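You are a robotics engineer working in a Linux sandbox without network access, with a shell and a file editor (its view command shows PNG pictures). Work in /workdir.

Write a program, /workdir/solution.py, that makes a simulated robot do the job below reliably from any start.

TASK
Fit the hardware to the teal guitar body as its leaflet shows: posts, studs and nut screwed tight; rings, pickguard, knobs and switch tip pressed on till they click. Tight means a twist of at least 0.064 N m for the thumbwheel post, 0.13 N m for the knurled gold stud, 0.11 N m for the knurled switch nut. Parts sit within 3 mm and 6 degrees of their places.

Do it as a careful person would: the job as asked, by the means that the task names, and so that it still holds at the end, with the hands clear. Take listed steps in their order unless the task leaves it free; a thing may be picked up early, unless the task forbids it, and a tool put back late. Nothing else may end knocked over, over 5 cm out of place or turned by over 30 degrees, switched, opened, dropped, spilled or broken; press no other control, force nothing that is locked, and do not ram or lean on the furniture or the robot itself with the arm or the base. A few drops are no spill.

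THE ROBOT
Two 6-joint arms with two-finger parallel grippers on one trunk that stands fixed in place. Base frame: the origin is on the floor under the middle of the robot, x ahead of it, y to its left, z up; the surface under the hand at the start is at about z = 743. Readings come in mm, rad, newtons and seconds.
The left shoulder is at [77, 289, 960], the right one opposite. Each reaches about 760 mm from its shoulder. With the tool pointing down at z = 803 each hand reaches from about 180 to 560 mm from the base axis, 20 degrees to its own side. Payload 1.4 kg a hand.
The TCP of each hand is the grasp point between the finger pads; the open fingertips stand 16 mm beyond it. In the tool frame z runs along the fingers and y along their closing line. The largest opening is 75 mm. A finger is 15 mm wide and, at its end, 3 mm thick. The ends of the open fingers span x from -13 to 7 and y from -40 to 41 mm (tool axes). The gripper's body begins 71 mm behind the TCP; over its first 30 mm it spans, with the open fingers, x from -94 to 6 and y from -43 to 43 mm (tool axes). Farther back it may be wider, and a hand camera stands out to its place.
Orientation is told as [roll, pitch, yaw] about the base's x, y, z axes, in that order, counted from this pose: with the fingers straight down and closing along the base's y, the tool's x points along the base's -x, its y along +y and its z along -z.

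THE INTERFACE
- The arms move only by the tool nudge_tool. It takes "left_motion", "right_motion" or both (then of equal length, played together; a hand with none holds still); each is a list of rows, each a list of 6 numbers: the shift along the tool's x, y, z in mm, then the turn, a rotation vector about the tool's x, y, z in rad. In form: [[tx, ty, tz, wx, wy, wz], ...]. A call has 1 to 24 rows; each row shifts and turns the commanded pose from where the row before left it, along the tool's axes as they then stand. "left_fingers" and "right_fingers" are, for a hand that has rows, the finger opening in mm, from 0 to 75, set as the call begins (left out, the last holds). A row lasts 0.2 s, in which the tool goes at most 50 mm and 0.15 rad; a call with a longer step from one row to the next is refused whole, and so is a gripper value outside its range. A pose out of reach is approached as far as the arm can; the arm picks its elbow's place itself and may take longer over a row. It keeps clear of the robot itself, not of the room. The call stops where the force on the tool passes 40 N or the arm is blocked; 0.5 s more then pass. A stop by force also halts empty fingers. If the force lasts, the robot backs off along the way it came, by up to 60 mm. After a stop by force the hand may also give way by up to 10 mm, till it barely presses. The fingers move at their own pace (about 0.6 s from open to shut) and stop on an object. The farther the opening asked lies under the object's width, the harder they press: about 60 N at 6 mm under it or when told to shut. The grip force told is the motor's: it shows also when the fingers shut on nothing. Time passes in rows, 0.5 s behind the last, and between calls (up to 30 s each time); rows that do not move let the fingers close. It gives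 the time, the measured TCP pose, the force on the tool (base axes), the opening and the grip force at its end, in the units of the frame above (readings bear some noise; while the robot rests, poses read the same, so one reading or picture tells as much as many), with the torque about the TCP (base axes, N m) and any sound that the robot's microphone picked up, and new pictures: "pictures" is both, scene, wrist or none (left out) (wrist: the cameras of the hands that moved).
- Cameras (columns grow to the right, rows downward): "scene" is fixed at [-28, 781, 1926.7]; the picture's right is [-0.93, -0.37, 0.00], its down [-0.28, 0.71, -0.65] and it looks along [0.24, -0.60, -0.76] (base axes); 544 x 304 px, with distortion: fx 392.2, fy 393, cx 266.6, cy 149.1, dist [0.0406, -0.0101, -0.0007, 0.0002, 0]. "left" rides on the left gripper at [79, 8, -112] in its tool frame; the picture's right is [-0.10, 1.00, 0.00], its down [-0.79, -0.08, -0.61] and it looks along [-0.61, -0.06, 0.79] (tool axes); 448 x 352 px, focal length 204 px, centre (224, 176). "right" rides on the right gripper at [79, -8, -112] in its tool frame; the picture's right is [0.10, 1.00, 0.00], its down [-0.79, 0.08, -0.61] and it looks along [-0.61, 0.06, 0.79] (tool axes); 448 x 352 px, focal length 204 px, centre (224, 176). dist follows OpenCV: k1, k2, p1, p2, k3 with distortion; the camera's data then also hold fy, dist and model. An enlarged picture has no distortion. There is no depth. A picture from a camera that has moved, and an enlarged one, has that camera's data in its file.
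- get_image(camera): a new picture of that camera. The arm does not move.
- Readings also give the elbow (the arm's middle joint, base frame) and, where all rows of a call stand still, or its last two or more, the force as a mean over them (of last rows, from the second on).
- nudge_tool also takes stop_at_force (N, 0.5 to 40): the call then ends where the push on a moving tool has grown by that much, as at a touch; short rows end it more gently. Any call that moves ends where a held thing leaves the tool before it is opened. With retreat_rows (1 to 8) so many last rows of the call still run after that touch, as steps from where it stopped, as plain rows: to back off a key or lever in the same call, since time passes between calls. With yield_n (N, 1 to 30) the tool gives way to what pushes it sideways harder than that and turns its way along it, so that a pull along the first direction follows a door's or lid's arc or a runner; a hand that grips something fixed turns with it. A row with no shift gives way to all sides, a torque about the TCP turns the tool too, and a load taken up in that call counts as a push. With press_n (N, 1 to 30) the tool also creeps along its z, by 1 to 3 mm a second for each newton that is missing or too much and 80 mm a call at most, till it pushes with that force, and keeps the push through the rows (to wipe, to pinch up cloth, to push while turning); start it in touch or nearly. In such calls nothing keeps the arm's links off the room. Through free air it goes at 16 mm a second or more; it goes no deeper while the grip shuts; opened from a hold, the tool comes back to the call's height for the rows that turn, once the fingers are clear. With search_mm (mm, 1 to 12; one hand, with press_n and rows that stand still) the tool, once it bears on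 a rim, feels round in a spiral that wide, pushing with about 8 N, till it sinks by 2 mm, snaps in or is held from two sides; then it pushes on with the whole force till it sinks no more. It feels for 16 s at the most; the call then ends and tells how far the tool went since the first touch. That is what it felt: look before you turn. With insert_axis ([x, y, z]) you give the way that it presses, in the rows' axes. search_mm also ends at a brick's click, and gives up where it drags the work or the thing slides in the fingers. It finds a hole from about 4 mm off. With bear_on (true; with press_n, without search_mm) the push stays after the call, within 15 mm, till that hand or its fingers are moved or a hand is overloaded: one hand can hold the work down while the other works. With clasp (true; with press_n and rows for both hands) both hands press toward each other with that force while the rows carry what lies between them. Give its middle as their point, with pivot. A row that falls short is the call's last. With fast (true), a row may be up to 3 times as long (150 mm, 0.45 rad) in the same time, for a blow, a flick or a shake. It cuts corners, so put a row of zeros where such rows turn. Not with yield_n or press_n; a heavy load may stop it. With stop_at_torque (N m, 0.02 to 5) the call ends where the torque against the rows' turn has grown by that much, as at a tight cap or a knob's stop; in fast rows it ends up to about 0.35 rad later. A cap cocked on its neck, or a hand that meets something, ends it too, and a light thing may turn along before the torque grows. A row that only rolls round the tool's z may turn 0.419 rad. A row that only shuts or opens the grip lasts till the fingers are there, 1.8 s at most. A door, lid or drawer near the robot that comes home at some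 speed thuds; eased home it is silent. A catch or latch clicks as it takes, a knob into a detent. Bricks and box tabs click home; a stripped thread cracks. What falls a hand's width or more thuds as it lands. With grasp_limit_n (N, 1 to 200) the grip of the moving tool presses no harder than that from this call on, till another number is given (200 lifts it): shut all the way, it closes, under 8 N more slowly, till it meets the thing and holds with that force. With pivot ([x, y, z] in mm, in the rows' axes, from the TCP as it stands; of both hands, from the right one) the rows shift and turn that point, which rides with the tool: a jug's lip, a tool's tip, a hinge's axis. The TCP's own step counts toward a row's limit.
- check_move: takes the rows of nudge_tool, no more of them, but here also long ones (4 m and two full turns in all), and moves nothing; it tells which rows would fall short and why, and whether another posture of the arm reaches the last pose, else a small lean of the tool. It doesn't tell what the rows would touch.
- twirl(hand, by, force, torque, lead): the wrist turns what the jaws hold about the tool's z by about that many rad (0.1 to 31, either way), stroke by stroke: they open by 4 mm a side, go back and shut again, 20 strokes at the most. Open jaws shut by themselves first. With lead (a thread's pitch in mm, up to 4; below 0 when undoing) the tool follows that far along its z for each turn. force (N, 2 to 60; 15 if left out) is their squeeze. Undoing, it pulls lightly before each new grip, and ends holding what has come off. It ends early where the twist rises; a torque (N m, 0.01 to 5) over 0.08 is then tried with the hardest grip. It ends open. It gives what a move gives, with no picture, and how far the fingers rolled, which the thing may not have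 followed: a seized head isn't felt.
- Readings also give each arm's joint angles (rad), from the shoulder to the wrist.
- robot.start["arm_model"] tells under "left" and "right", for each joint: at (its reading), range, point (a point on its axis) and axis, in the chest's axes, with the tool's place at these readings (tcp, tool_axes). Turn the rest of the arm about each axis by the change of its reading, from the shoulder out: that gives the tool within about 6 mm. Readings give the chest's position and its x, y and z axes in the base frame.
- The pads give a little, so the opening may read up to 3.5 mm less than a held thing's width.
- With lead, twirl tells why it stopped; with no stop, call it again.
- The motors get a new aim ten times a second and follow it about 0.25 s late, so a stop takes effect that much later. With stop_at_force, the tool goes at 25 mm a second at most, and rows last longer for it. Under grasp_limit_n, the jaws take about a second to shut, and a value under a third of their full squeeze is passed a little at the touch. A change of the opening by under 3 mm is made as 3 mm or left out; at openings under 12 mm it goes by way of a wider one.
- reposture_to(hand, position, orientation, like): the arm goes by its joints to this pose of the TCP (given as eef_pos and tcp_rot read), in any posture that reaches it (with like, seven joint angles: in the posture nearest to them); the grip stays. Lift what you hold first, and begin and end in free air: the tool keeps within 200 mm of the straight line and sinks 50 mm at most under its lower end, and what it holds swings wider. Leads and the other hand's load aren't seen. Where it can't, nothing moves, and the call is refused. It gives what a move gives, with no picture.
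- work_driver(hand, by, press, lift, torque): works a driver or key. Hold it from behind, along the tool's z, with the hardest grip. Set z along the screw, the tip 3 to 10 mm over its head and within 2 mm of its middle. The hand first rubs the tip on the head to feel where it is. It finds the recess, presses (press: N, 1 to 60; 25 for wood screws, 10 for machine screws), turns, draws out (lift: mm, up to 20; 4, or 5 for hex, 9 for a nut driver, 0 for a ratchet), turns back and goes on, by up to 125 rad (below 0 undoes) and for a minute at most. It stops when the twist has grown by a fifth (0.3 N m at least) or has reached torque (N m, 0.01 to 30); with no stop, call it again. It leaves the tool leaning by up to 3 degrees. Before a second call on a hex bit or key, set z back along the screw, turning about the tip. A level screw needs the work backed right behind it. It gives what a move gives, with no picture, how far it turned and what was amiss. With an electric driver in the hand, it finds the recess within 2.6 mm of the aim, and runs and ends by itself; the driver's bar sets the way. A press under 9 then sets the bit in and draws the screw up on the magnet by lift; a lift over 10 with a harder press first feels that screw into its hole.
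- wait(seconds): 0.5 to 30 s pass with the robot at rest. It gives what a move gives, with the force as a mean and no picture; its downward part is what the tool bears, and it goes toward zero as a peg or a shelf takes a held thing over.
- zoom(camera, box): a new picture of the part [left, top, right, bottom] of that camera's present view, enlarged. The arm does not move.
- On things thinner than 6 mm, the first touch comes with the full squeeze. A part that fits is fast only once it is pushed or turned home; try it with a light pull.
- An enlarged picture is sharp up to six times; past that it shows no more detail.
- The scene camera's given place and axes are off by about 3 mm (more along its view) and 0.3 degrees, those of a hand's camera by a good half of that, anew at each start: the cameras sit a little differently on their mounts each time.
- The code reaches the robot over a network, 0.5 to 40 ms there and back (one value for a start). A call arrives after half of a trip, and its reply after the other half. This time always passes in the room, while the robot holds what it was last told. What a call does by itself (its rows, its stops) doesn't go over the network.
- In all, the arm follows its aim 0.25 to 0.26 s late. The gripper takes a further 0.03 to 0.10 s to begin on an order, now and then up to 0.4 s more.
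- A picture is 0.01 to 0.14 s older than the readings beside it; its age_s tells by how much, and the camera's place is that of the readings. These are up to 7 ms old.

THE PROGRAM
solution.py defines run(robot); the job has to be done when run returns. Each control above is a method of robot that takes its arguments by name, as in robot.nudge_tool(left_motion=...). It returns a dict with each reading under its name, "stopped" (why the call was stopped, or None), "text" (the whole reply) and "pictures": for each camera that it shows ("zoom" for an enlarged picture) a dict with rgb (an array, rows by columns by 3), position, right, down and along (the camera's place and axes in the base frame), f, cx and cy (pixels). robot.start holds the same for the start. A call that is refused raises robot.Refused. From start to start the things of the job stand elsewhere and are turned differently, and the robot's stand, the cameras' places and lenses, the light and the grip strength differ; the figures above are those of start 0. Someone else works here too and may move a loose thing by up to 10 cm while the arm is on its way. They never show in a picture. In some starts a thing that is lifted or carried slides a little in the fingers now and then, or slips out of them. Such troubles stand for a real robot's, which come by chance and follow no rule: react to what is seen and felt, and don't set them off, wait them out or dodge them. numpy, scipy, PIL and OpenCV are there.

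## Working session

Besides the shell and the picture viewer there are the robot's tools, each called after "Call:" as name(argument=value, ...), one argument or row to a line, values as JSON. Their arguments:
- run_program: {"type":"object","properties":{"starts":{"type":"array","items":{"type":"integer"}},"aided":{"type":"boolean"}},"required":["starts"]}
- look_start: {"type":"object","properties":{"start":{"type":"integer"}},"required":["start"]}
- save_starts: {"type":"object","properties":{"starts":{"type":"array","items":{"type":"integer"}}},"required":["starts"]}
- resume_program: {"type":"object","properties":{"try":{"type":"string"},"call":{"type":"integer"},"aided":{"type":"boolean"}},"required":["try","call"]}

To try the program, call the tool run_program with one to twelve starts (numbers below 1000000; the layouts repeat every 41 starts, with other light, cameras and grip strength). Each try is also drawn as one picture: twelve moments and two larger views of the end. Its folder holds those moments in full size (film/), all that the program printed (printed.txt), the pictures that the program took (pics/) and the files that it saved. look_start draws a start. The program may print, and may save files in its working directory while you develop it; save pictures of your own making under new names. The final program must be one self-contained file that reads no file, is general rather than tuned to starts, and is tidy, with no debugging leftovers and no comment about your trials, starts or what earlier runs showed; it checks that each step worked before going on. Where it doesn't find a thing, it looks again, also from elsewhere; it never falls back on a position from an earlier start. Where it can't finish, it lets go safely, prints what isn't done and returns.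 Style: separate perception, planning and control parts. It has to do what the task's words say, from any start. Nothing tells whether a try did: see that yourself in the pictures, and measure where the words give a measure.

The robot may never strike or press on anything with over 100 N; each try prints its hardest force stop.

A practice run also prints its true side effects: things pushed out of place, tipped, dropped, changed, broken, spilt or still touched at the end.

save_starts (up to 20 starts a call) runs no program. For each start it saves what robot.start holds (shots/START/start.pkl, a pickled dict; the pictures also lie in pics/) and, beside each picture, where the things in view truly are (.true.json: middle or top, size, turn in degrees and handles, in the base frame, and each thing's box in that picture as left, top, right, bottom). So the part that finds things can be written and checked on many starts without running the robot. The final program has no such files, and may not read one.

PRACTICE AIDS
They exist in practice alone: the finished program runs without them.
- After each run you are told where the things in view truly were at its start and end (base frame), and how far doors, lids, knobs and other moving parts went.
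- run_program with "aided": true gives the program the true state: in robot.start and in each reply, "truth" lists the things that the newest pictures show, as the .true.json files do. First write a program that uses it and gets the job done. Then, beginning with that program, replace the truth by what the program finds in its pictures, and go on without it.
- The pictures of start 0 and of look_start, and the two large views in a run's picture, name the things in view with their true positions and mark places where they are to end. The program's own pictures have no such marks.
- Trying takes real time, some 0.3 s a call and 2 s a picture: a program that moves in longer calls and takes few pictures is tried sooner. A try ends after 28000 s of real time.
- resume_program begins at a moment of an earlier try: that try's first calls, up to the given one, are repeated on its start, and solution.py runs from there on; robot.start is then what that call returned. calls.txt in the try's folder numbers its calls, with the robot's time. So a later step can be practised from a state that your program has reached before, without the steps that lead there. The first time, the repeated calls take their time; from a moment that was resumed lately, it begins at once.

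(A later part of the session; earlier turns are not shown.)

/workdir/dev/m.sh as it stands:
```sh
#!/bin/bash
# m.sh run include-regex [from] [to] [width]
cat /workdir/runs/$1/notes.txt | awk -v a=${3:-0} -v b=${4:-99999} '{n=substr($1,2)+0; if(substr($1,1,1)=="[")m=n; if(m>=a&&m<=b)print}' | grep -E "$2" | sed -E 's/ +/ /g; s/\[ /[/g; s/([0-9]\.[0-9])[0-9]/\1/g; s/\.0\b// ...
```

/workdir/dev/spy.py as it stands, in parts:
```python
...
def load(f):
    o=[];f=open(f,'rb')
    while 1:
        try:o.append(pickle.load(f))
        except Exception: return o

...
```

Call:
run_program(
  starts=[4,16,2,3,9,19],
  aided=true,
)

```text
start 4: the program ran to its end; ended at 815 s after 756 calls; force stops 0; side effects: none; picture: runs/029_start4/film.png
truly, at the start (base frame, mm): cream humbucker middle [276.0, -596.0, 751.0], turned -176.0 degrees; silver humbucker middle [275.0, -392.0, 751.0], turned 87.0 degrees; black humbucker middle [299.0, -502.0, 751.0], turned -56.0 degrees; saddle bridge middle [320.0, 284.0, 746.0], turned 73.0 degrees; gold tailpiece middle [558.0, 189.0, 747.0], turned 101.0 degrees; round switch plate middle [646.0, -556.0, 741.0], turned 149.0 degrees; thumbwheel post middle [478.0, 159.0, 755.0], turned 27.0 degrees; knurled gold stud middle [392.0, 362.0, 753.0], turned 88.0 degrees; knurled gold stud middle [334.0, 201.0, 753.0], turned 66.0 degrees; pickup ring middle [428.0, -428.0, 744.0], turned -97.0 degrees; pickup ring middle [433.0, -511.0, 744.0], turned -85.0 degrees; pickup ring middle [394.0, -587.0, 744.0], turned 101.0 degrees; cream pickguard middle [545.0, -467.0, 755.0], turned -90.0 degrees; amber volume knob middle [759.0, 118.0, 748.0], turned -143.0 degrees; amber volume knob middle [524.0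, 301.0, 748.0], turned -159.0 degrees; black tone knob middle [321.0, 346.0, 748.0], turned 8.0 degrees
truly, at the end (base frame, mm): cream humbucker middle [276.0, -596.0, 751.0], turned -176.0 degrees; silver humbucker middle [275.0, -392.0, 751.0], turned 87.0 degrees; black humbucker middle [299.0, -502.0, 751.0], turned -56.0 degrees; saddle bridge middle [320.0, 284.0, 746.0], turned 73.0 degrees; gold tailpiece middle [420.0, -35.0, 794.0], turned 101.0 degrees; round switch plate middle [646.0, -556.0, 741.0], turned 149.0 degrees; thumbwheel post middle [604.0, 105.0, 755.0], turned 96.0 degrees; thumbwheel post middle [478.0, 159.0, 755.0], turned 27.0 degrees; knurled gold stud middle [379.0, -26.0, 788.0], turned -116.0 degrees; knurled gold stud middle [461.0, -26.0, 791.0], turned 145.0 degrees; pickup ring middle [428.0, -428.0, 744.0], turned -97.0 degrees; pickup ring middle [433.0, -511.0, 744.0], turned -85.0 degrees; pickup ring middle [394.0, -587.0, 744.0], turned 101.0 degrees; cream pickguard middle [545.0, -467.0, 755.0], turned -90.0 degrees; amber volume knob middle [759.0, 118.0, 748.0], turned -143.0 degrees; black tone knob middle [321.0, 346.0, 748.0], turned 8.0 degrees
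Trying again: the left arm: left hand out of reach, approached as far as the arm can.

start 16: the program ran to its end; ended at 655 s after 699 calls; force stops 0; side effects: none; picture: runs/029_start16/film.png
truly, at the start (base frame, mm): cream humbucker middle [436.0, -504.0, 751.0], turned -176.0 degrees; silver humbucker middle [273.0, -388.0, 751.0], turned -159.0 degrees; black humbucker middle [275.0, -497.0, 751.0], turned 168.0 degrees; saddle bridge middle [742.0, 247.0, 746.0], turned -29.0 degrees; gold tailpiece middle [562.0, 290.0, 747.0], turned 0.0 degrees; round switch plate middle [684.0, -297.0, 741.0], turned 106.0 degrees; thumbwheel post middle [265.0, 436.0, 755.0], turned 176.0 degrees; thumbwheel post middle [378.0, 384.0, 755.0], turned -40.0 degrees; knurled gold stud middle [502.0, 221.0, 753.0], turned 144.0 degrees; knurled gold stud middle [615.0, 262.0, 753.0], turned -28.0 degrees; pickup ring middle [411.0, -313.0, 744.0], turned -88.0 degrees; pickup ring middle [384.0, -393.0, 744.0], turned 65.0 degrees; pickup ring middle [646.0, -443.0, 744.0], turned -79.0 degrees; cream pickguard middle [539.0, -398.0, 755.0], turned -87.0 degrees; amber volume knob middle [508.0, 357.0, 748.0], turned -130.0 degrees; amber volume knob middle [320.0, 403.0, 748.0], turned -131.0 degrees
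truly, at the end (base frame, mm): cream humbucker middle [419.0, -133.0, 784.0], turned 90.0 degrees; silver humbucker middle [419.0, -76.0, 784.0], turned -90.0 degrees; black humbucker middle [420.0, -20.0, 784.0], turned -90.0 degrees; saddle bridge middle [742.0, 247.0, 746.0], turned -29.0 degrees; gold tailpiece middle [562.0, 290.0, 747.0], turned 0.0 degrees; round switch plate middle [684.0, -297.0, 741.0], turned 106.0 degrees; thumbwheel post middle [265.0, 436.0, 755.0], turned 176.0 degrees; thumbwheel post middle [378.0, 384.0, 755.0], turned -40.0 degrees; knurled gold stud middle [502.0, 221.0, 753.0], turned 144.0 degrees; knurled gold stud middle [615.0, 262.0, 753.0], turned -28.0 degrees; pickup ring middle [420.0, -20.0, 789.0], turned -90.0 degrees; pickup ring middle [384.0, -393.0, 744.0], turned 65.0 degrees; pickup ring middle [646.0, -443.0, 744.0], turned -79.0 degrees; cream pickguard middle [533.0, -399.0, 755.0], turned -88.0 degrees; amber volume knob middle [508.0, 357.0, 748.0], turned -130.0 degrees; amber volume knob middle [320.0, 403.0, 748.0], turned -131.0 degrees
Trying again: the fingers do not get round the pickguard.
Trying again: the fingers do not get round the pickguard.
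Trying again: the fingers do not get round the pickguard.
Trying again: the fingers do not get round the pickguard.
Trying again: the fingers do not get round the pickguard.
Trying again: the fingers missed the pickguard.
Trying again: the fingers missed the pickguard.
Trying again: the fingers missed the pickguard.

start 2: the program ran to its end; ended at 924 s after 810 calls; force stops 0; side effects: none; picture: runs/029_start2/film.png
truly, at the start (base frame, mm): cream humbucker middle [243.0, -538.0, 751.0], turned 46.0 degrees; silver humbucker middle [257.0, -460.0, 751.0], turned 84.0 degrees; black humbucker middle [214.0, -632.0, 751.0], turned -169.0 degrees; saddle bridge middle [487.0, 80.0, 746.0], turned -60.0 degrees; gold tailpiece middle [349.0, 303.0, 747.0], turned -37.0 degrees; round switch plate middle [394.0, -560.0, 746.0], turned -158.0 degrees; thumbwheel post middle [247.0, 211.0, 755.0], turned -153.0 degrees; thumbwheel post middle [450.0, 198.0, 755.0], turned -109.0 degrees; knurled gold stud middle [628.0, 120.0, 753.0], turned 104.0 degrees; knurled gold stud middle [234.0, 164.0, 753.0], turned 67.0 degrees; pickup ring middle [607.0, -468.0, 744.0], turned -55.0 degrees; pickup ring middle [380.0, -548.0, 744.0], turned -119.0 degrees; pickup ring middle [377.0, -662.0, 744.0], turned 84.0 degrees; cream pickguard middle [486.0, -515.0, 755.0], turned -90.0 degrees; amber volume knob middle [532.0, 302.0, 748.0], turned 174.0 degrees; amber volume knob middle [469.0, 142.0, 748.0], turned -126.0 degrees
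truly, at the end (base frame, mm): cream humbucker middle [243.0, -538.0, 751.0], turned 46.0 degrees; silver humbucker middle [257.0, -460.0, 751.0], turned 84.0 degrees; black humbucker middle [214.0, -632.0, 751.0], turned -169.0 degrees; saddle bridge middle [487.0, 80.0, 746.0], turned -60.0 degrees; gold tailpiece middle [349.0, 303.0, 747.0], turned -37.0 degrees; round switch plate middle [453.0, -342.0, 786.0], turned 154.0 degrees; thumbwheel post middle [247.0, 211.0, 755.0], turned -153.0 degrees; thumbwheel post middle [450.0, 198.0, 755.0], turned -109.0 degrees; knurled gold stud middle [628.0, 120.0, 753.0], turned 104.0 degrees; knurled gold stud middle [234.0, 164.0, 753.0], turned 67.0 degrees; pickup ring middle [607.0, -468.0, 744.0], turned -55.0 degrees; pickup ring middle [594.0, -371.0, 744.0], turned 149.0 degrees; pickup ring middle [377.0, -662.0, 744.0], turned 84.0 degrees; cream pickguard middle [298.0, -256.0, 793.0], turned -90.0 degrees; amber volume knob middle [532.0, 302.0, 748.0], turned 174.0 degrees; amber volume knob middle [469.0, 142.0, 748.0], turned -126.0 degrees
Trying again: the fingers missed the switch plate.
Trying again: the fingers do not get round the switch plate.
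Trying again: the fingers missed the switch nut.
Trying again: the fingers missed the switch nut.
Trying again: the fingers missed the switch nut.
Trying again: the fingers missed the switch nut.
Trying again: the fingers missed the switch nut.
Trying again: the fingers missed the switch nut.
Trying again: the fingers missed the switch nut.
Trying again: the fingers missed the switch nut.
Trying again: the switch tip sticks on its way down.
Trying again: the switch tip sticks on its way down.
Trying again: the switch tip sticks on its way down.

start 3: the program ran to its end; ended at 1922 s after 1893 calls; force stops 0; side effects: none; picture: runs/029_start3/film.png
truly, at the start (base frame, mm): cream humbucker middle [367.0, -425.0, 751.0], turned -159.0 degrees; silver humbucker middle [328.0, -274.0, 751.0], turned -164.0 degrees; black humbucker middle [352.0, -349.0, 751.0], turned -86.0 degrees; saddle bridge middle [390.0, 349.0, 746.0], turned 168.0 degrees; gold tailpiece middle [621.0, 333.0, 747.0], turned 13.0 degrees; round switch plate middle [514.0, -428.0, 741.0], turned 80.0 degrees; thumbwheel post middle [433.0, 309.0, 755.0], turned 36.0 degrees; thumbwheel post middle [437.0, 369.0, 748.0], turned -149.0 degrees; knurled gold stud middle [743.0, 290.0, 753.0], turned 179.0 degrees; knurled gold stud middle [520.0, 325.0, 753.0], turned -50.0 degrees; pickup ring middle [697.0, -297.0, 744.0], turned 161.0 degrees; pickup ring middle [471.0, -305.0, 744.0], turned 143.0 degrees; pickup ring middle [530.0, -451.0, 746.0], turned -171.0 degrees; cream pickguard middle [580.0, -311.0, 755.0], turned -92.0 degrees; amber volume knob middle [330.0, 303.0, 748.0], turned 110.0 degrees; amber volume knob middle [709.0, 340.0, 748.0],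 turned -143.0 degrees
truly, at the end (base frame, mm): cream humbucker middle [367.0, -425.0, 751.0], turned -159.0 degrees; silver humbucker middle [328.0, -274.0, 751.0], turned -164.0 degrees; black humbucker middle [352.0, -349.0, 751.0], turned -86.0 degrees; saddle bridge middle [373.0, 350.0, 746.0], turned -172.0 degrees; gold tailpiece middle [621.0, 333.0, 747.0], turned 13.0 degrees; round switch plate middle [514.0, -428.0, 741.0], turned 80.0 degrees; thumbwheel post middle [507.0, 76.0, 791.0], turned -28.0 degrees; thumbwheel post middle [395.0, 359.0, 749.0], turned -104.0 degrees; knurled gold stud middle [743.0, 290.0, 753.0], turned 179.0 degrees; knurled gold stud middle [520.0, 325.0, 753.0], turned -50.0 degrees; pickup ring middle [697.0, -297.0, 744.0], turned 161.0 degrees; pickup ring middle [471.0, -305.0, 744.0], turned 143.0 degrees; pickup ring middle [530.0, -451.0, 746.0], turned -171.0 degrees; cream pickguard middle [580.0, -311.0, 755.0], turned -92.0 degrees; amber volume knob middle [372.0, 48.0, 796.0], turned 169.0 degrees; amber volume knob middle [709.0, 340.0, 748.0], turned -143.0 degrees
Trying again: the thumbwheel post is not where it was.
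Trying again: a thumbwheel post is nowhere to be seen.
Trying again: the thumbwheel post is not where it was.
Trying again: a thumbwheel post is nowhere to be seen.
Trying again: a thumbwheel post is nowhere to be seen.
Trying again: a thumbwheel post is nowhere to be seen.
Trying again: a thumbwheel post is nowhere to be seen.
Trying again: a thumbwheel post is nowhere to be seen.
Trying again: a thumbwheel post is nowhere to be seen.

start 9: the program ran to its end; ended at 1209 s after 1010 calls; force stops 0; side effects: none; picture: runs/029_start9/film.png
truly, at the start (base frame, mm): cream humbucker middle [362.0, -646.0, 751.0], turned -83.0 degrees; silver humbucker middle [329.0, -469.0, 751.0], turned -108.0 degrees; black humbucker middle [353.0, -570.0, 751.0], turned -110.0 degrees; saddle bridge middle [599.0, 160.0, 746.0], turned -4.0 degrees; gold tailpiece middle [688.0, 92.0, 747.0], turned -112.0 degrees; round switch plate middle [627.0, -584.0, 746.0], turned 147.0 degrees; thumbwheel post middle [683.0, 262.0, 755.0], turned -153.0 degrees; knurled gold stud middle [556.0, 75.0, 753.0], turned 158.0 degrees; knurled gold stud middle [363.0, 75.0, 753.0], turned 13.0 degrees; pickup ring middle [474.0, -487.0, 744.0], turned -81.0 degrees; pickup ring middle [712.0, -631.0, 744.0], turned 145.0 degrees; pickup ring middle [487.0, -611.0, 744.0], turned 82.0 degrees; cream pickguard middle [586.0, -518.0, 755.0], turned -95.0 degrees; amber volume knob middle [583.0, 307.0, 748.0], turned -14.0 degrees; amber volume knob middle [331.0, 186.0, 748.0], turned 46.0 degrees; black tone knob middle [522.0, 336.0, 748.0], turned 6.0 degrees
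truly, at the end (base frame, mm): cream humbucker middle [362.0, -646.0, 751.0], turned -83.0 degrees; silver humbucker middle [329.0, -469.0, 751.0], turned -108.0 degrees; black humbucker middle [353.0, -570.0, 751.0], turned -110.0 degrees; saddle bridge middle [599.0, 160.0, 746.0], turned -4.0 degrees; gold tailpiece middle [688.0, 92.0, 747.0], turned -112.0 degrees; round switch plate middle [553.0, -342.0, 786.0], turned -33.0 degrees; thumbwheel post middle [686.0, 153.0, 755.0], turned -68.0 degrees; thumbwheel post middle [683.0, 262.0, 755.0], turned -153.0 degrees; knurled gold stud middle [556.0, 75.0, 753.0], turned 158.0 degrees; knurled gold stud middle [363.0, 75.0, 753.0], turned 13.0 degrees; pickup ring middle [472.0, -487.0, 744.0], turned -80.0 degrees; pickup ring middle [712.0, -631.0, 744.0], turned 145.0 degrees; pickup ring middle [487.0, -611.0, 744.0], turned 82.0 degrees; cream pickguard middle [398.0, -256.0, 793.0], turned -90.0 degrees; amber volume knob middle [583.0, 307.0, 748.0], turned -14.0 degrees; amber volume knob middle [331.0, 186.0, 748.0], turned 46.0 degrees
Trying again: the fingers do not get round the pickguard.
Trying again: it is not clear how the switch plate sits in the fingers.
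Trying again: the fingers missed the switch nut.
Trying again: the fingers missed the switch nut.
Trying again: the fingers missed the switch nut.
Trying again: the fingers missed the switch nut.
Trying again: the fingers missed the switch nut.
Trying again: the fingers missed the switch nut.
Trying again: the fingers missed the switch nut.
Trying again: the fingers missed the switch nut.
Trying again: the switch tip sticks on its way down.
Trying again: the switch tip sticks on its way down.
Trying again: the switch tip sticks on its way down.
Trying again: the switch tip sticks on its way down.
Trying again: the switch tip sticks on its way down.

start 19: the program ran to its end; ended at 1221 s after 1048 calls; force stops 6, the hardest at 40 N; side effects: none; picture: runs/029_start19/film.png
truly, at the start (base frame, mm): cream humbucker middle [296.0, -617.0, 751.0], turned -31.0 degrees; silver humbucker middle [293.0, -471.0, 751.0], turned -96.0 degrees; black humbucker middle [271.0, -536.0, 751.0], turned -99.0 degrees; saddle bridge middle [552.0, 164.0, 746.0], turned 1.0 degrees; gold tailpiece middle [736.0, 65.0, 747.0], turned 124.0 degrees; round switch plate middle [598.0, -653.0, 741.0], turned -162.0 degrees; thumbwheel post middle [383.0, 236.0, 755.0], turned -75.0 degrees; thumbwheel post middle [458.0, 296.0, 755.0], turned -22.0 degrees; knurled gold stud middle [499.0, 160.0, 753.0], turned -88.0 degrees; knurled gold stud middle [551.0, 274.0, 753.0], turned 72.0 degrees; pickup ring middle [685.0, -575.0, 744.0], turned 120.0 degrees; pickup ring middle [405.0, -502.0, 744.0], turned -135.0 degrees; pickup ring middle [431.0, -628.0, 744.0], turned -114.0 degrees; cream pickguard middle [536.0, -515.0, 755.0], turned -90.0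 degrees; amber volume knob middle [690.0, 170.0, 748.0], turned -23.0 degrees; amber volume knob middle [319.0, 312.0, 748.0], turned 108.0 degrees
truly, at the end (base frame, mm): cream humbucker middle [296.0, -617.0, 751.0], turned -31.0 degrees; silver humbucker middle [293.0, -471.0, 751.0], turned -96.0 degrees; black humbucker middle [271.0, -536.0, 751.0], turned -99.0 degrees; saddle bridge middle [552.0, 164.0, 746.0], turned 1.0 degrees; gold tailpiece middle [419.0, -76.0, 792.0], turned 90.0 degrees; pickup ring middle [273.0, 193.0, 744.0], turned -121.0 degrees; pickup ring middle [405.0, -502.0, 744.0], turned -135.0 degrees; pickup ring middle [431.0, -628.0, 744.0], turned -114.0 degrees; cream pickguard middle [536.0, -515.0, 755.0], turned -90.0 degrees; amber volume knob middle [690.0, 170.0, 748.0], turned -23.0 degrees; amber volume knob middle [319.0, 312.0, 748.0], turned 108.0 degrees; black tone knob middle [258.0, 119.0, 748.0], turned 49.0 degrees; black tone knob middle [338.0, 221.0, 748.0], turned -32.0 degrees; fret packet middle [300.0, 405.0, 749.0], turned -96.0 degrees; gold pickup middle [315.0, 505.0, 751.0], turned -86.0 degrees; screw packet middle [380.0, 405.0, 750.0], turned -82.0 degrees
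Trying again: the fingers missed the switch plate.
Trying again: the right arm: stopped in row 14 (right hand): the force on the tool passed its limit at 40 N (the readings are from after the stop); the commanded pose is now the measured one.
Trying again: the right arm: stopped in row 12 (right hand): the force on the tool passed its limit at 40 N (the readings are from after the stop); the commanded pose is now the measured one.
Trying again: the right arm: stopped in row 10 (right hand): the force on the tool passed its limit at 40 N (the readings are from after the stop); the commanded pose is now the measured one.
Trying again: the right arm: stopped in row 11 (right hand): the force on the tool passed its limit at 40 N (the readings are from after the stop); the commanded pose is now the measured one.
Trying again: the switch plate is not where it was.
Trying again: the right arm: stopped in row 12 (right hand): the force on the tool passed its limit at 40 N (the readings are from after the stop); the commanded pose is now the measured one.
Trying again: the right arm: stopped in row 14 (right hand): the force on the tool passed its limit at 40 N (the readings are from after the stop); the commanded pose is now the measured one.
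Trying again: the fingers missed the switch nut.
Trying again: the fingers missed the switch nut.
Trying again: the fingers missed the switch nut.
Trying again: the fingers missed the switch nut.
Trying again: the fingers missed the switch nut.
Trying again: the fingers missed the switch nut.
Trying again: the fingers missed the switch nut.
Trying again: the fingers missed the switch nut.
Trying again: the fingers missed the tailpiece.
```

```bash
cd /workdir && dev/m.sh 029_start4 'TW' 0 9999 190; dev/m.sh 029_start3 'TW' 0 9999 190
```

```text
[707 784s] TW0 ([461, -26, 791], 0, 159, [778, 804]) [0.1 0 -0] [-1 0.2 1]
[709 785s] TW [-3.3 -18.1 6.7 -2.5 13.4 -20.8] 28.5 100 [2.9 -2.5 -1.8] ([461, -26, 791], 0, 158, [778, 804]) []
[711 786s] TW [-3.3 17.8 18 -11.9 12.8 -29.8] 27.6 120 [-2.8 1.8 1.8] ([461, -26, 791], 0, 158, [778, 804]) []
[713 787s] TW [-3.7 -27. 24.6 -16.4 -1.9 -29.5] 26.1 160 [3.6 -2.7 -0.7] ([461, -26, 791], 0, 157, [778, 804]) []
[715 788s] TW [-2.8 -31.9 32.4 -21.8 10.6 -29.2] 24.6 120 [2.2 -0.6 0. ] ([461, -26, 791], 0, 155, [778, 804]) []
[717 788s] TW [-2.9 -27.6 23.1 -16 -4.7 -32.2] 23.4 170 [1.7 -1.6 -2. ] ([461, -26, 791], 0, 154, [778, 804]) []
[719 789s] TW [-3.7 -20.3 10. -5.9 -5.9 -31.2] 21.9 220 [-0.6 -0.8 1.5] ([461, -26, 791], 0, 154, [778, 804]) []
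[721 790s] TW [-2.8 -0 9.4 -8.3 -6.7 -33.3] 20.6 170 [-5.3 4. -2.6] ([461, -26, 791], 0, 154, [778, 804]) []
[723 791s] TW [-3.6 -5.7 -15.9 12.3 -5.3 -31.5] 19.2 240 [5.2 -5.3 1.9] ([461, -26, 791], 0, 154, [778, 804]) []
[725 792s] TW [-2.3 32.9 -34.4 19.4 -8.2 -38.2] 18 280 [-2.2 1. 1.7] ([461, -26, 791], 0, 153, [778, 804]) []
[727 792s] TW [-2.4 28.2 -24.3 10.8 -9.4 -46.9] 17.1 260 [-1.5 1.6 1. ] ([461, -26, 791], 0, 153, [778, 804]) []
[729 793s] TW [-2.5 22.9 -13.9 3 -8.8 -48] 15.7 300 [-0.4 0. 0.1] ([461, -26, 791], 0, 153, [778, 804]) []
[731 794s] TW [-2.8 23.3 9.2 -9.5 -9.3 -51.8] 14.5 420 [2.1 -3.1 4.8] ([461, -26, 791], 0, 152, [778, 804]) []
[733 795s] TW [-4.4 26.3 2.2 -3.9 -8.6 -52.6] 13.1 340 [-0.3 -1.1 5.8] ([461, -26, 791], 0, 151, [778, 804]) []
[735 796s] TW [-3 12.8 7.4 -22.7 -8.7 -39.8] 10.9 310 [1.3 -2.8 7.2] ([461, -26, 791], 0, 150, [778, 804]) []
[737 797s] TW [-4.7 -19.4 10 -7.6 -5.2 -40.8] 9.6 360 [2.8 -4. -0.5] ([461, -26, 791], 0, 150, [778, 804]) []
[739 798s] TW [-4.6 21.9 11.6 -9.7 -8. -51.5] 8.8 410 [-0.2 -1.3 -0.3] ([461, -26, 791], 0, 149, [778, 804]) []
[741 798s] TW [-3.9 19.8 15.2 -13.4 -7.7 -59.3] 7.8 450 [-2.3 1.1 3.7] ([461, -26, 791], 0, 148, [778, 804]) []
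[743 799s] TW [-3.7 -11. -8.3 2.7 -8.3 -60.9] 6.5 490 [2.1 -2.1 -1.5] ([461, -26, 791], 0, 147, [778, 804]) []
[745 800s] TW [-3.9 29.3 -26 10.4 -8.5 -63.4 ] 5.2 510 [-0.3 -0.8 1.5] ([461, -26, 791], 0, 147, [778, 804]) []
[747 801s] TW [-4.1 27.3 -24 8.6 -9.2 -65.2] 3.9 510 [-1.9 0.8 0.2] ([461, -26, 791], 0, 146, [778, 804]) []
[749 802s] TW [-2.8 17.7 -3.7 -17.4 -11.2 -65.7] 2.4 490 [-3.1 2.4 0.4] ([461, -26, 791], 0, 145, [778, 804]) []
[752 805s] TWend ([461, -26, 791], 0, 145, [778, 804])
[1844 1891s] TW0 ([507, 76, 791], 0, -28, [776, 806]) [-0 0 -0] [-1 0.7 0.9]
[1846 1892s] TW [4.8 12.6 -6.3 -10.4 -5.9 -24.4] 86.4 250 [-0.3 -1. -1.8] ([507, 76, 792], 0, -28, [776, 807]) ['snap']
[1848 1893s] TW [1 14.3 -10 -9.4 -5.3 -41.2 ] 85.9 320 [-0.4 -0.6 1.3] ([507, 76, 791], 0, -28, [776, 806]) ['snap']
[1850 1894s] TW [1.6 16.5 -14.5 -6.8 -3.3 -45] 84.7 350 [-1.9 0. 0.5] ([507, 76, 791], 0, -28, [776, 807]) ['snap']
[1852 1895s] TW [-4.8 16.6 -16.4 -5.5 7.2 -48.5] 83.5 350 [-3.1 1.3 0.1] ([507, 76, 792], 0, -28, [776, 807]) ['snap']
[1854 1895s] TW [-4.7 14.6 -12.9 -8.4 7.7 -42.7] 81.7 310 [-4.9 3. 0.2] ([507, 76, 792], 0, -28, [776, 807]) ['snap']
[1856 1896s] TW [-5.3 15 -11 -8.6 6.7 -37.7] 80 320 [-1.8 1.2 -0.5] ([507, 76, 792], 0, -28, [776, 807]) ['snap']
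[1858 1897s] TW [-4.7 13 -9.9 -9.6 1.2 -40.1] 78.6 380 [-6.2 3. -0.1] ([507, 76, 791], 0, -28, [776, 807]) ['snap']
[1860 1898s] TW [-0.3 13.8 -8.8 -11 -3.6 -45.8] 77.5 320 [-2.1 0.5 0.4] ([507, 76, 791], 0, -28, [776, 807]) ['snap']
[1862 1898s] TW [2.4 16.5 -14.1 -6.9 -5.1 -50.6] 76.4 390 [-1.7 0. -0.2] ([507, 76, 791], 0, -28, [776, 807]) ['snap']
[1864 1899s] TW [-4.7 11.4 -5.2 -13. -5.9 -51.1] 75 450 [0.8 0.2 3.4] ([507, 76, 791], 0, -28, [776, 806]) ['snap']
[1866 1900s] TW [-4.7 -12.2 -12.2 -10.8 -4 -61.1] 74.2 540 [1.7 -1.7 -3.1] ([507, 76, 792], 0, -28, [777, 807]) ['snap']
[1868 1901s] TW [-4.4 14.8 -11.2 -11.1 2.8 -66.5] 73 540 [-3. 0.9 1.1] ([507, 76, 791], 0, -28, [776, 806]) ['snap']
[1870 1902s] TW [-4.2 15.9 -14 -10.8 6.7 -74.3] 72 580 [-1. 0.9 0.2] ([507, 76, 791], 0, -28, [776, 807]) ['snap']
[1872 1902s] TW [-4.2 12.9 -8.2 -15.2 -3 -76] 70.7 740 [-6.7 2. -0.8] ([507, 76, 791], 0, -28, [776, 807]) ['snap']
[1874 1903s] TW [-4.4 17.4 -15 -9.5 -4.3 -76.6] 69.3 700 [2.5 -1.2 1.1] ([507, 76, 791], 0, -28, [776, 807]) ['snap']
[1876 1904s] TW [-4.2 10.3 -5.1 -18.4 -6.3 -73.2] 67.7 620 [-7.9 3.6 0.4] ([507, 76, 791], 0, -28, [776, 807]) ['snap']
[1878 1905s] TW [-4.6 -22 -11.1 -12.5 -7.7 -70.6] 66.1 610 [0.7 -1.2 -3.6] ([507, 76, 792], 0, -28, [777, 807]) ['snap']
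[1880 1906s] TW [-4.3 16.1 -13.1 -10.2 -7.9 -71.5] 64.7 540 [0.4 0.7 1.3] ([507, 76, 791], 0, -28, [776, 806]) ['snap']
[1882 1907s] TW [-4.7 10.5 -2.8 -16.6 -6.2 -62.7] 62.8 520 [2.9 -1.6 3.2] ([507, 76, 791], 0, -28, [776, 806]) ['snap']
[1884 1908s] TW [-4.9 -19.8 0.5 -7.8 -4.5 -63.3] 61.4 500 [3. -1.5 -0.7] ([507, 76, 792], 0, -28, [776, 807]) ['snap']
[1886 1908s] TW [-5.1 13.6 -9.2 -11.2 -4.8 -61.4 ] 59.9 470 [-3.3 0.7 0.8] ([507, 76, 791], 0, -28, [776, 807]) ['snap']
[1889 1912s] TWend ([507, 76, 791], 0, -28, [776, 806])
```

```bash
cd /workdir && dev/m.sh 029_start4 '=====|TROUB|sweep|stopped|twist| at |FAIL' 0 9999 130 | cut -c1-130 | head -90
```

```text
[128 114s] ===== 2 tailpiece
[144 159s] at [2.8 2.9 10.7 0.4 -0.4 0.1] F [-1.3 1.2 -0.9] open 17.2
[147 161s] at [0.5 1.1 5.3 0.2 -0.2 -0] F [-2.6 1.3 -1.3] open 17.2
[154 165s] at [-0.4 -0.4 5.9 -0.1 -0 -0] F [-1.1 2.1 -0.1] open 17.2
[157 166s] at [0.8 0.9 0.5 0.2 -0.5 -0] F [0.4 0.2 1.1] open 17.2
[160 167s] at [0.2 0.2 0.4 -0. -0.1 -0.1 ] F [1.5 -1.4 -1. ] open 17.2
[164 171s] at [0.6 0.4 0.4 0 0.1 -0] F [4.3 -4.6 1.6] open 17.2
[168 174s] at [0.6 0.6 0.8 0.2 0 0] F [0.1 0.6 -2.1] open 33.2
[168 174s] ===== 3 gold stud
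[184 193s] at [-0.9 1.2 21.4 -0.1 0.5 -0.1] F [0.9 1. 0.8] open 17.4
[187 194s] at [0 1 13.5 0.3 -0.1 0.1] F [-3.1 3.3 -0.4] open 17.4
[194 198s] at [-0.3 -0.5 14.2 0.4 -0 -2.6] F [-4.3 3.9 -1.6] open 17.4
[197 199s] at [0.3 -0.8 15.2 0.7 -0.4 -1.9] F [3.7 -2.8 -1.5] open 17.4
[200 200s] at [0.5 -0.3 7 0.5 0.1 -1.9] F [-3.2 2.9 -0.1] open 17.4
[203 202s] at [0.8 -0.4 7.2 -0.7 0.1 -1.1] F [1.2 0.5 -1.2] open 17.4
[207 205s] at [0.5 -0.2 7.3 -0.7 0.1 -0.1] F [-1.8 2. -2. ] open 17.4
[211 208s] at [0.5 -0.1 7.1 -1 0.2 0.4] F [-3.2 2.8 -0.7] open 35.2
[211 208s] sweep left 0.2 1
[215 213s] at [-0.3 0 7.2 0.9 -0.8 121.5] F [0. -0.4 -1.2] open 45.3
[220 216s] at [-0.2 0 7.4 0.4 -0.9 121.1] F [4.2 -3.6 0.1] open 35.2
[226 220s] at [-0.3 0.3 7.2 0.4 -0.8 121.2] F [0.2 0.6 -0.1] open 35.2
[238 242s] at [-0.3 0 6.6 0.4 -0.8 121.8] F [-3.7 2.5 -0.1] open 35.2
[254 266s] at [-0 0.3 5.4 0.5 -1 121.3] F [-5.3 4.3 0.4] open 35.4
[272 293s] at [-0.3 0.3 4.9 0.4 -0.8 121.1] F [-2.6 2.4 -0.2] open 35.2
[279 305s] TROUBLE the left arm: left hand out of reach, approached as far as the arm can [('fit_part', 79), ('screw', 231), ('str
[294 324s] at [-0.3 0.5 3 -0.7 0 119.8] F [2.9 1.9 1.1] open 75
[294 324s] sweep right 0.1 1
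[298 328s] at [-0.1 0.4 3.9 -0.6 0 119.7] F [-0.4 -0.1 1. ] open 45.1
[301 329s] at [-0 0.5 3.8 -0.5 -0 119.8 ] F [2.7 1.3 -1.2] open 35
[304 331s] at [-0.1 0.5 3.9 -0.6 -0 119.7] F [3.1 2.3 -0.1] open 35
[315 351s] at [-0.1 0.4 3.1 -0.6 0. 119.6] F [-1.8 -1.3 -1. ] open 35.4
[325 370s] at [-0.1 0.5 2.3 -0.6 0 119.7] F [-3.1 -2.2 0.7] open 35.4
[328 380s] >> nudge_tool {'stopped': 'stopped in row 10 (right hand): the torque grew by the amount asked; the commanded pose is n
[328 380s] stopped 9.1 -0.4 0.5 -0.5
[334 386s] >> nudge_tool {'stopped': 'stopped in row 4 (right hand): the torque grew by the amount asked; the commanded pose is no
[334 386s] stopped 10 0.4 0.5 -0.5
[335 387s] twist -27.2 0.4 [0.1 0.1 0] [3.9 1.4 0.8]
[336 388s] twist -36.5 0.4 [0.3 -0 0.1] [-6.2 -6.8 0.3]
[337 389s] twist -41.8 0.4 [0.1 -0 0.1] [-0.8 -1.4 0.7]
[338 389s] twist -44.1 0.3 [0.2 -0 0.2] [-1.3 -0.9 2.1]
[339 390s] twist -47.8 0.3 [0.1 0 0.2] [-0.6 -1.4 0.7]
[340 391s] twist -50 0.3 [0.2 -0 0.2] [-0.4 -0.8 0.3]
[341 392s] twist -51.8 0.3 [-0 0.1 0.2] [5.4 3.2 3.4]
[347 397s] >> nudge_tool {'stopped': 'stopped in row 3 (right hand): the torque grew by the amount asked; the commanded pose is no
[347 397s] stopped 10.3 0.5 0.5 -0.5
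[348 398s] twist -31.1 0.5 [-0 -0.1 0.2] [-3.7 -2.2 -0.3]
[349 399s] twist -52.1 0.5 [-0 -0.1 0.4] [-3.4 -2.3 -4.5]
[353 402s] at [-0.2 0.6 1.7 -0.2 -0.4 -0.2] F [-0.9 -0.1 -0.1] open 35.4
[353 402s] ===== 4 gold stud
[377 430s] at [1.8 1.8 22.5 0.4 -0.3 -0] F [-0.3 0.8 0.9] open 17.6
[380 432s] at [-0.4 0.2 11.7 0.1 -0.2 0.2] F [0.5 0.1 0. ] open 17.6
[383 433s] at [0.5 -0.8 14.2 -0.3 -0.6 0.5 ] F [1.2 -1.9 -1.5] open 17.6
[386 434s] at [0.7 -0.4 7.8 0 -0.5 0.5] F [-0.8 0.9 0.3] open 17.6
[389 435s] at [0.5 -0.3 6.8 0.2 0.3 0] F [0.6 -0.8 1.9] open 17.6
[393 439s] at [0.4 -0.3 6.8 0.2 0.3 0] F [1.6 -1.8 -0.9] open 17.6
[397 442s] at [0.6 -0.4 6.3 -0 0 0.1 ] F [0.3 0.8 -1.7] open 35.4
[397 442s] sweep left 0.3 0.9
[401 447s] at [-0.3 0.7 6.8 -0 0 119.6] F [-0.2 0.7 0.2] open 45.5
[404 448s] at [-0.3 0.7 6.8 -0.1 0.1 119.8] F [-1.2 1.3 0.2] open 35.4
[412 453s] at [-0 0.2 7.3 -0.1 0.1 119.9] F [2. -2.5 1.9] open 35.4
[446 493s] at [-0.1 0.2 6.4 -0.1 0.2 119.3] F [-1.8 1.3 1.5] open 35.2
[478 530s] at [-0.2 0.5 5.3 -0.1 0.2 118.6] F [-0.5 0.7 1.4] open 35.6
[510 568s] at [-0.2 0.4 4.5 -0 0.2 118.1] F [-2. 2.9 1.4] open 35.4
[542 605s] at [-0 0.4 3.7 -0.1 0.1 117.5] F [-2.8 2.5 -0.6] open 35.4
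[574 642s] at [-0.1 0.4 2.7 -0 0.2 117.1] F [-3.3 1.4 2.3] open 35.4
[606 679s] at [-0.1 0.2 2 -0 0.2 116.7] F [0.2 -0.2 0.9] open 35.4
[638 717s] at [-0.1 0.2 1.1 -0 0.2 116.5] F [-4. 3.2 1.4] open 35.2
[667 754s] >> nudge_tool {'stopped': 'stopped in row 7 (left hand): the torque grew by the amount asked; the commanded pose is now
[667 754s] stopped 34.9 -0.2 0.4 -0.4
[670 756s] at [-0.4 1. -0.4 -0.1 0.2 116.7] F [-2. 1.9 0.8] open 35.2
[675 760s] >> nudge_tool {'stopped': 'stopped in row 3 (left hand): the torque grew by the amount asked; the commanded pose is now
[675 760s] stopped 35.6 0.3 0.4 -0.4
[676 761s] twist -31.3 0.3 [-0.2 -0.1 0] [-3.4 3.7 4.7]
[677 762s] twist -51.1 0.3 [0.2 0.2 0.1] [2.7 -4.9 0.5]
[678 762s] twist -62.1 0.3 [0. -0 0.2] [-0.8 -2.3 0. ]
[679 763s] twist -69.1 0.3 [0 -0 0.2] [0.4 -3.4 -0.8]
[680 764s] twist -70.5 0.3 [0 -0 0.3] [-1.4 -3.1 -0.7]
[684 767s] at [-0.1 0.5 -0 -0.1 0.1 -0.2] F [-0.1 0. -0.5] open 35.2
[689 772s] at [0. 0. 0. -0. -0. 0.] F [0.2 -0.7 0.5] open 45.1
[692 774s] at [0. 0. 0. -0. -0. 0.] F [3.7 -2.1 -0.1] open 35.2
[700 779s] at [0. 0. 0. -0. -0. 0.] F [-4.7 3.5 -0.3] open 35.2
```

```bash
cd /workdir && cat dev/show.py | head -30; python dev/show.py 029_start4 210 380 body 12 330; dev/m.sh 029_start4 'stroke|>>|body' 226 296 170
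```

```text
"""show.py run from to tags [n] [size]"""
from spy import *; from plot import *
run,a,b,tags=sys.argv[1:5];N=int(sys.argv[5]) if len(sys.argv)>5 else 12;W=int(sys.argv[6]) if len(sys.argv)>6 else 300
D=[d for d in load(glob.glob(f'/workdir/runs/{run}*')[0]+'/pics.pkl') if int(a)<=d['n']<=int(b) and (tags=='all' or d['tag'] in tags.split(','))] if '_' not in run else [d for d in load(f'/workdir/runs/{run}/pics.pkl') if int(a)<=d['n']<=int(b) and (tags=='all' or d['tag'] in tags.split(','))]
if len(D)>N: D=[D[i] for i in np.linspace(0,len(D)-1,N).round().astype(int)]
ims=[]
for d in D:
    p=unpack(d['pic']);it=[]
    if 'kind' in d and d.get('pose') is not None:
        sh=KINDS[d['kind']].shape;r=sh.radius*1.1+9;p=p.toward(apply(d['pose'],sh.middle),r,2*r/W);it=[(sh,d['pose'])]
    elif d['tag']=='body': it=[(BODY,d['pose'])]
    ims.append(draw(p,[] if os.environ.get('RAW') else it,k=W/p.size[0]))
save(ims,max(1,min(len(ims),1500//W)),labels=['%d %s'%(d['n'],d['tag']) for d in D])
[226 220s] body sup 0.9 moved [-0 -0 -0.1] [0 0.8 -0.1] sd [0.2 0 0.1]
[228 224s] stroke 1 0.5 -0.5 35.2 [0.2 0 0] [6.8 -5.1 -0.8] 17.4
[231 230s] stroke 2 0.5 -0.5 35.2 [0 -0.1 0] [2.7 -1.7 -1. ] 17.2
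[233 235s] stroke 3 0.5 -0.5 35.2 [0 -0 0] [0.9 -0.5 -3.1] 17.4
[235 240s] stroke 4 0.5 -0.5 35.2 [0 -0 0.1 ] [-0.2 0. -3.8] 17.4
[238 242s] body sup 0.9 moved [-0.2 0 0.4] [0 0.8 0] sd [0.2 0 0.1]
[239 245s] stroke 5 0.5 -0.5 35.2 [-0.1 0.1 0] [4.5 -3.4 -0.2] 17.6
[241 251s] stroke 6 0.5 -0.5 35.2 [-0.1 0 0.1] [-0.9 0.4 -3.4] 17.6
[247 258s] stroke 7 0.5 -0.5 35.2 [-0 0 0] [-0.6 -0.1 1.1] 17.6
[251 264s] stroke 8.1 0.5 -0.5 35.2 [-0 -0 0] [0.5 -0.8 -3.8] 17.6
[254 266s] body sup 0.9 moved [-0.3 0.6 -0.1] [0 0.9 0] sd [0.2 0 0.1]
[259 272s] stroke 9.1 0.5 -0.5 35.2 [-0 0.2 0.1] [4.7 -2. -3. ] 17.6
[261 277s] stroke 10.1 0.5 -0.5 35.2 [0 0. 0] [3.2 -3. -2.8] 17.4
[263 282s] stroke 11.1 0.5 -0.5 35.2 [0 0.1 0] [6.4 -3.8 -0.8] 17.4
[269 291s] stroke 12.1 0.5 -0.5 35.2 [-0 -0 0] [2.5 -1.1 0.2] 17.2
[272 293s] body sup 0.9 moved [0.4 -0.7 0] [-0. 0.8 -0] sd [0.2 0 0.1]
[273 296s] stroke 13.1 0.5 -0.5 35.2 [-0 -0 0.1] [1.5 -1.8 -5.6] 17.2
[278 304s] stroke 14.1 0.5 -0.5 35.2 [-0 0.1 0.2] [2.3 -0.6 -1.1] 17.2
[279 305s] >> nudge_tool {'left hand out of reach, approached as far as the arm can': "row 1 (row 1: the arm can't take that pose from this posture; short by 0 mm and 0.0
[279 305s] TROUBLE the left arm: left hand out of reach, approached as far as the arm can [('fit_part', 79), ('screw', 231), ('stroke', 196), ('follow', 166), ('play', 14
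[281 307s] >> nudge_tool {'left hand out of reach, approached as far as the arm can': "row 1 (row 1: the arm can't take that pose from this posture; short by 12 mm and 0.
[287 318s] body again 0.8 [-1.4 1.1 -1.8 -0.7 -0.2 0.4 ]
[294 324s] body sup 0.9 moved [1.3 2.7 3.5] [0.4 -0.3 0] sd [0.1 0 0.2]
```

View /workdir/v/a.png

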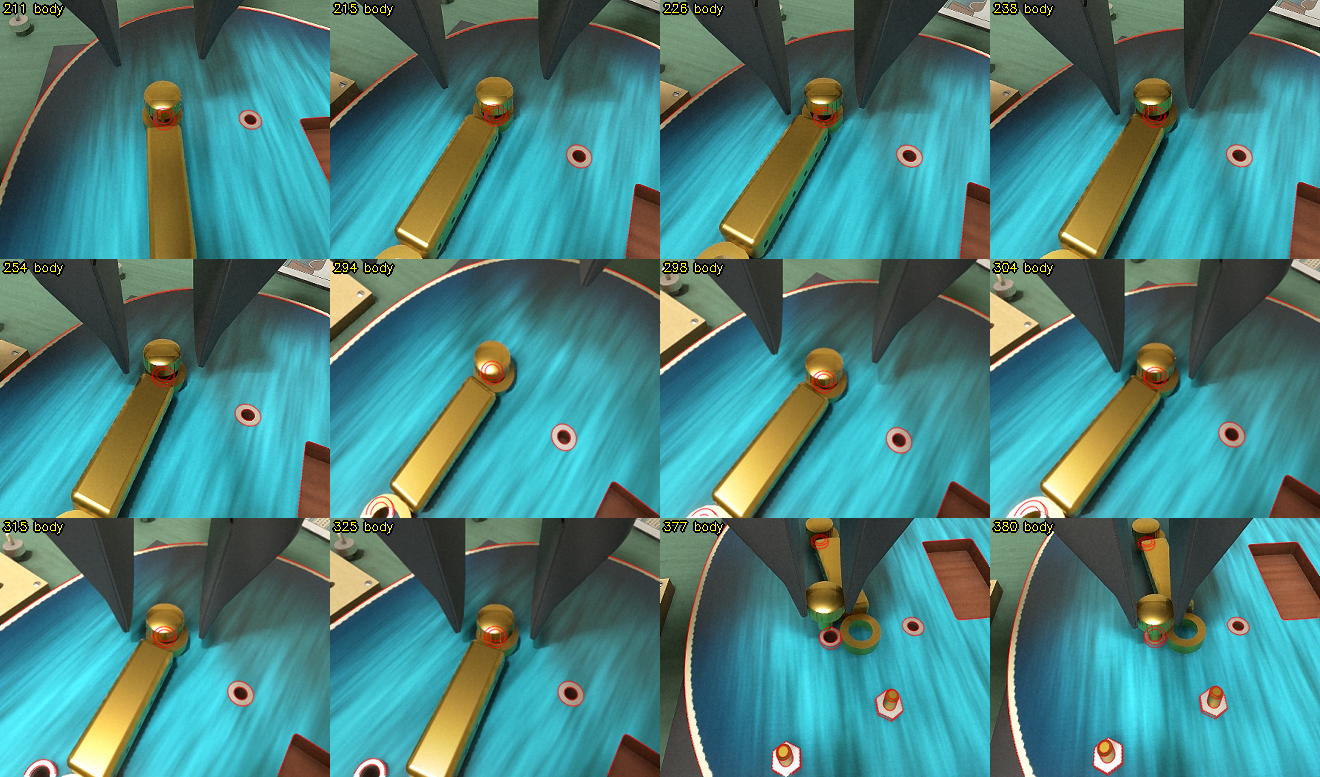

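```bash
cd /workdir && cat > dev/c.py <<'EOF'
"""c.py run from to: calls"""
from spy import *
run,a,b=sys.argv[1:4]
for n,name,kw,dt,r in load(f'/workdir/runs/{run}/calls.pkl'):
    if int(a)<=n<=int(b) and name in('nudge_tool','reposture_to'):
        s=kw.get('hand') or ('left' if 'left_motion' in kw else 'right');q=np.array(r[s+'_joint angles'])[[0,1,3,4,5,6]]
        m=np.array(kw.get(s+'_motion',[[0]*6]))
        print(n,name[:3],s[0],len(m),np.round(m.sum(0),2).tolist() if os.environ.get('M') else '',kw.get(s+'_fingers',''),np.round(r[s+'_eef_pos']).astype(int),np.round(q,2).tolist(),np.round(r[s+'_contact_force']).astype(int),r[s+'_opening'],[v[:170] for k,v in r.items() if 'reach' in k])
EOF
python dev/c.py 029_start4 269 283
```

```text
269 nud l 9  0.0 [457 -25 816] [0.67, 1.15, 0.7, 1.12, 1.59, 0.22] [ 2 -1  0] 17.2 []
270 nud l 6  35.2 [460 -25 813] [0.66, 1.2, 0.61, 1.29, 1.74, 1.22] [-3  2  0] 35.2 []
273 nud l 10  0.0 [457 -25 814] [0.68, 1.16, 0.69, 1.13, 1.59, 0.22] [ 2 -2 -6] 17.2 []
274 nud l 6  35.2 [461 -27 814] [0.66, 1.21, 0.58, 1.3, 1.74, 1.22] [-3  3 -1] 35.2 []
275 nud l 1   [459 -27 812] [0.66, 1.2, 0.6, 1.29, 1.74, 1.22] [ 3 -1  0] 35.2 []
276 nud l 1   [460 -26 814] [0.66, 1.2, 0.59, 1.3, 1.74, 1.21] [0 1 0] 35.2 []
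277 nud l 1   [460 -26 813] [0.66, 1.2, 0.59, 1.3, 1.74, 1.22] [ 2 -2  0] 35.2 []
278 nud l 9  0.0 [456 -24 815] [0.68, 1.16, 0.68, 1.14, 1.59, 0.23] [ 2 -1 -1] 17.2 []
279 nud l 6  35.2 [460 -22 816] [0.67, 1.16, 0.67, 1.14, 1.61, 0.24] [-2  1  0] 35.2 ["row 1 (row 1: the arm can't take that pose from this posture; short by 0.0 mm and 0.052 rad)"]
280 nud l 3  43.2 [461 -30 829] [0.68, 1.22, 0.5, 1.24, 1.6, 0.24] [ 3 -3  1] 43.1 []
281 nud l 7   [464 -31 845] [0.68, 1.25, 0.38, 1.32, 1.6, 0.24] [-1  2 -1] 43.1 ["row 1 (row 1: the arm can't take that pose from this posture; short by 12.0 mm and 0.017 rad)"]
282 rep l 1   [465 -31 845] [0.68, 1.25, 0.38, 1.32, 1.6, 0.24] [ 3 -2 -1] 43.1 []
283 nud l 24   [265 452 982] [-0.56, 0.09, 1.72, 1.34, 1.55, -0.52] [2 1 0] 43.1 []
```

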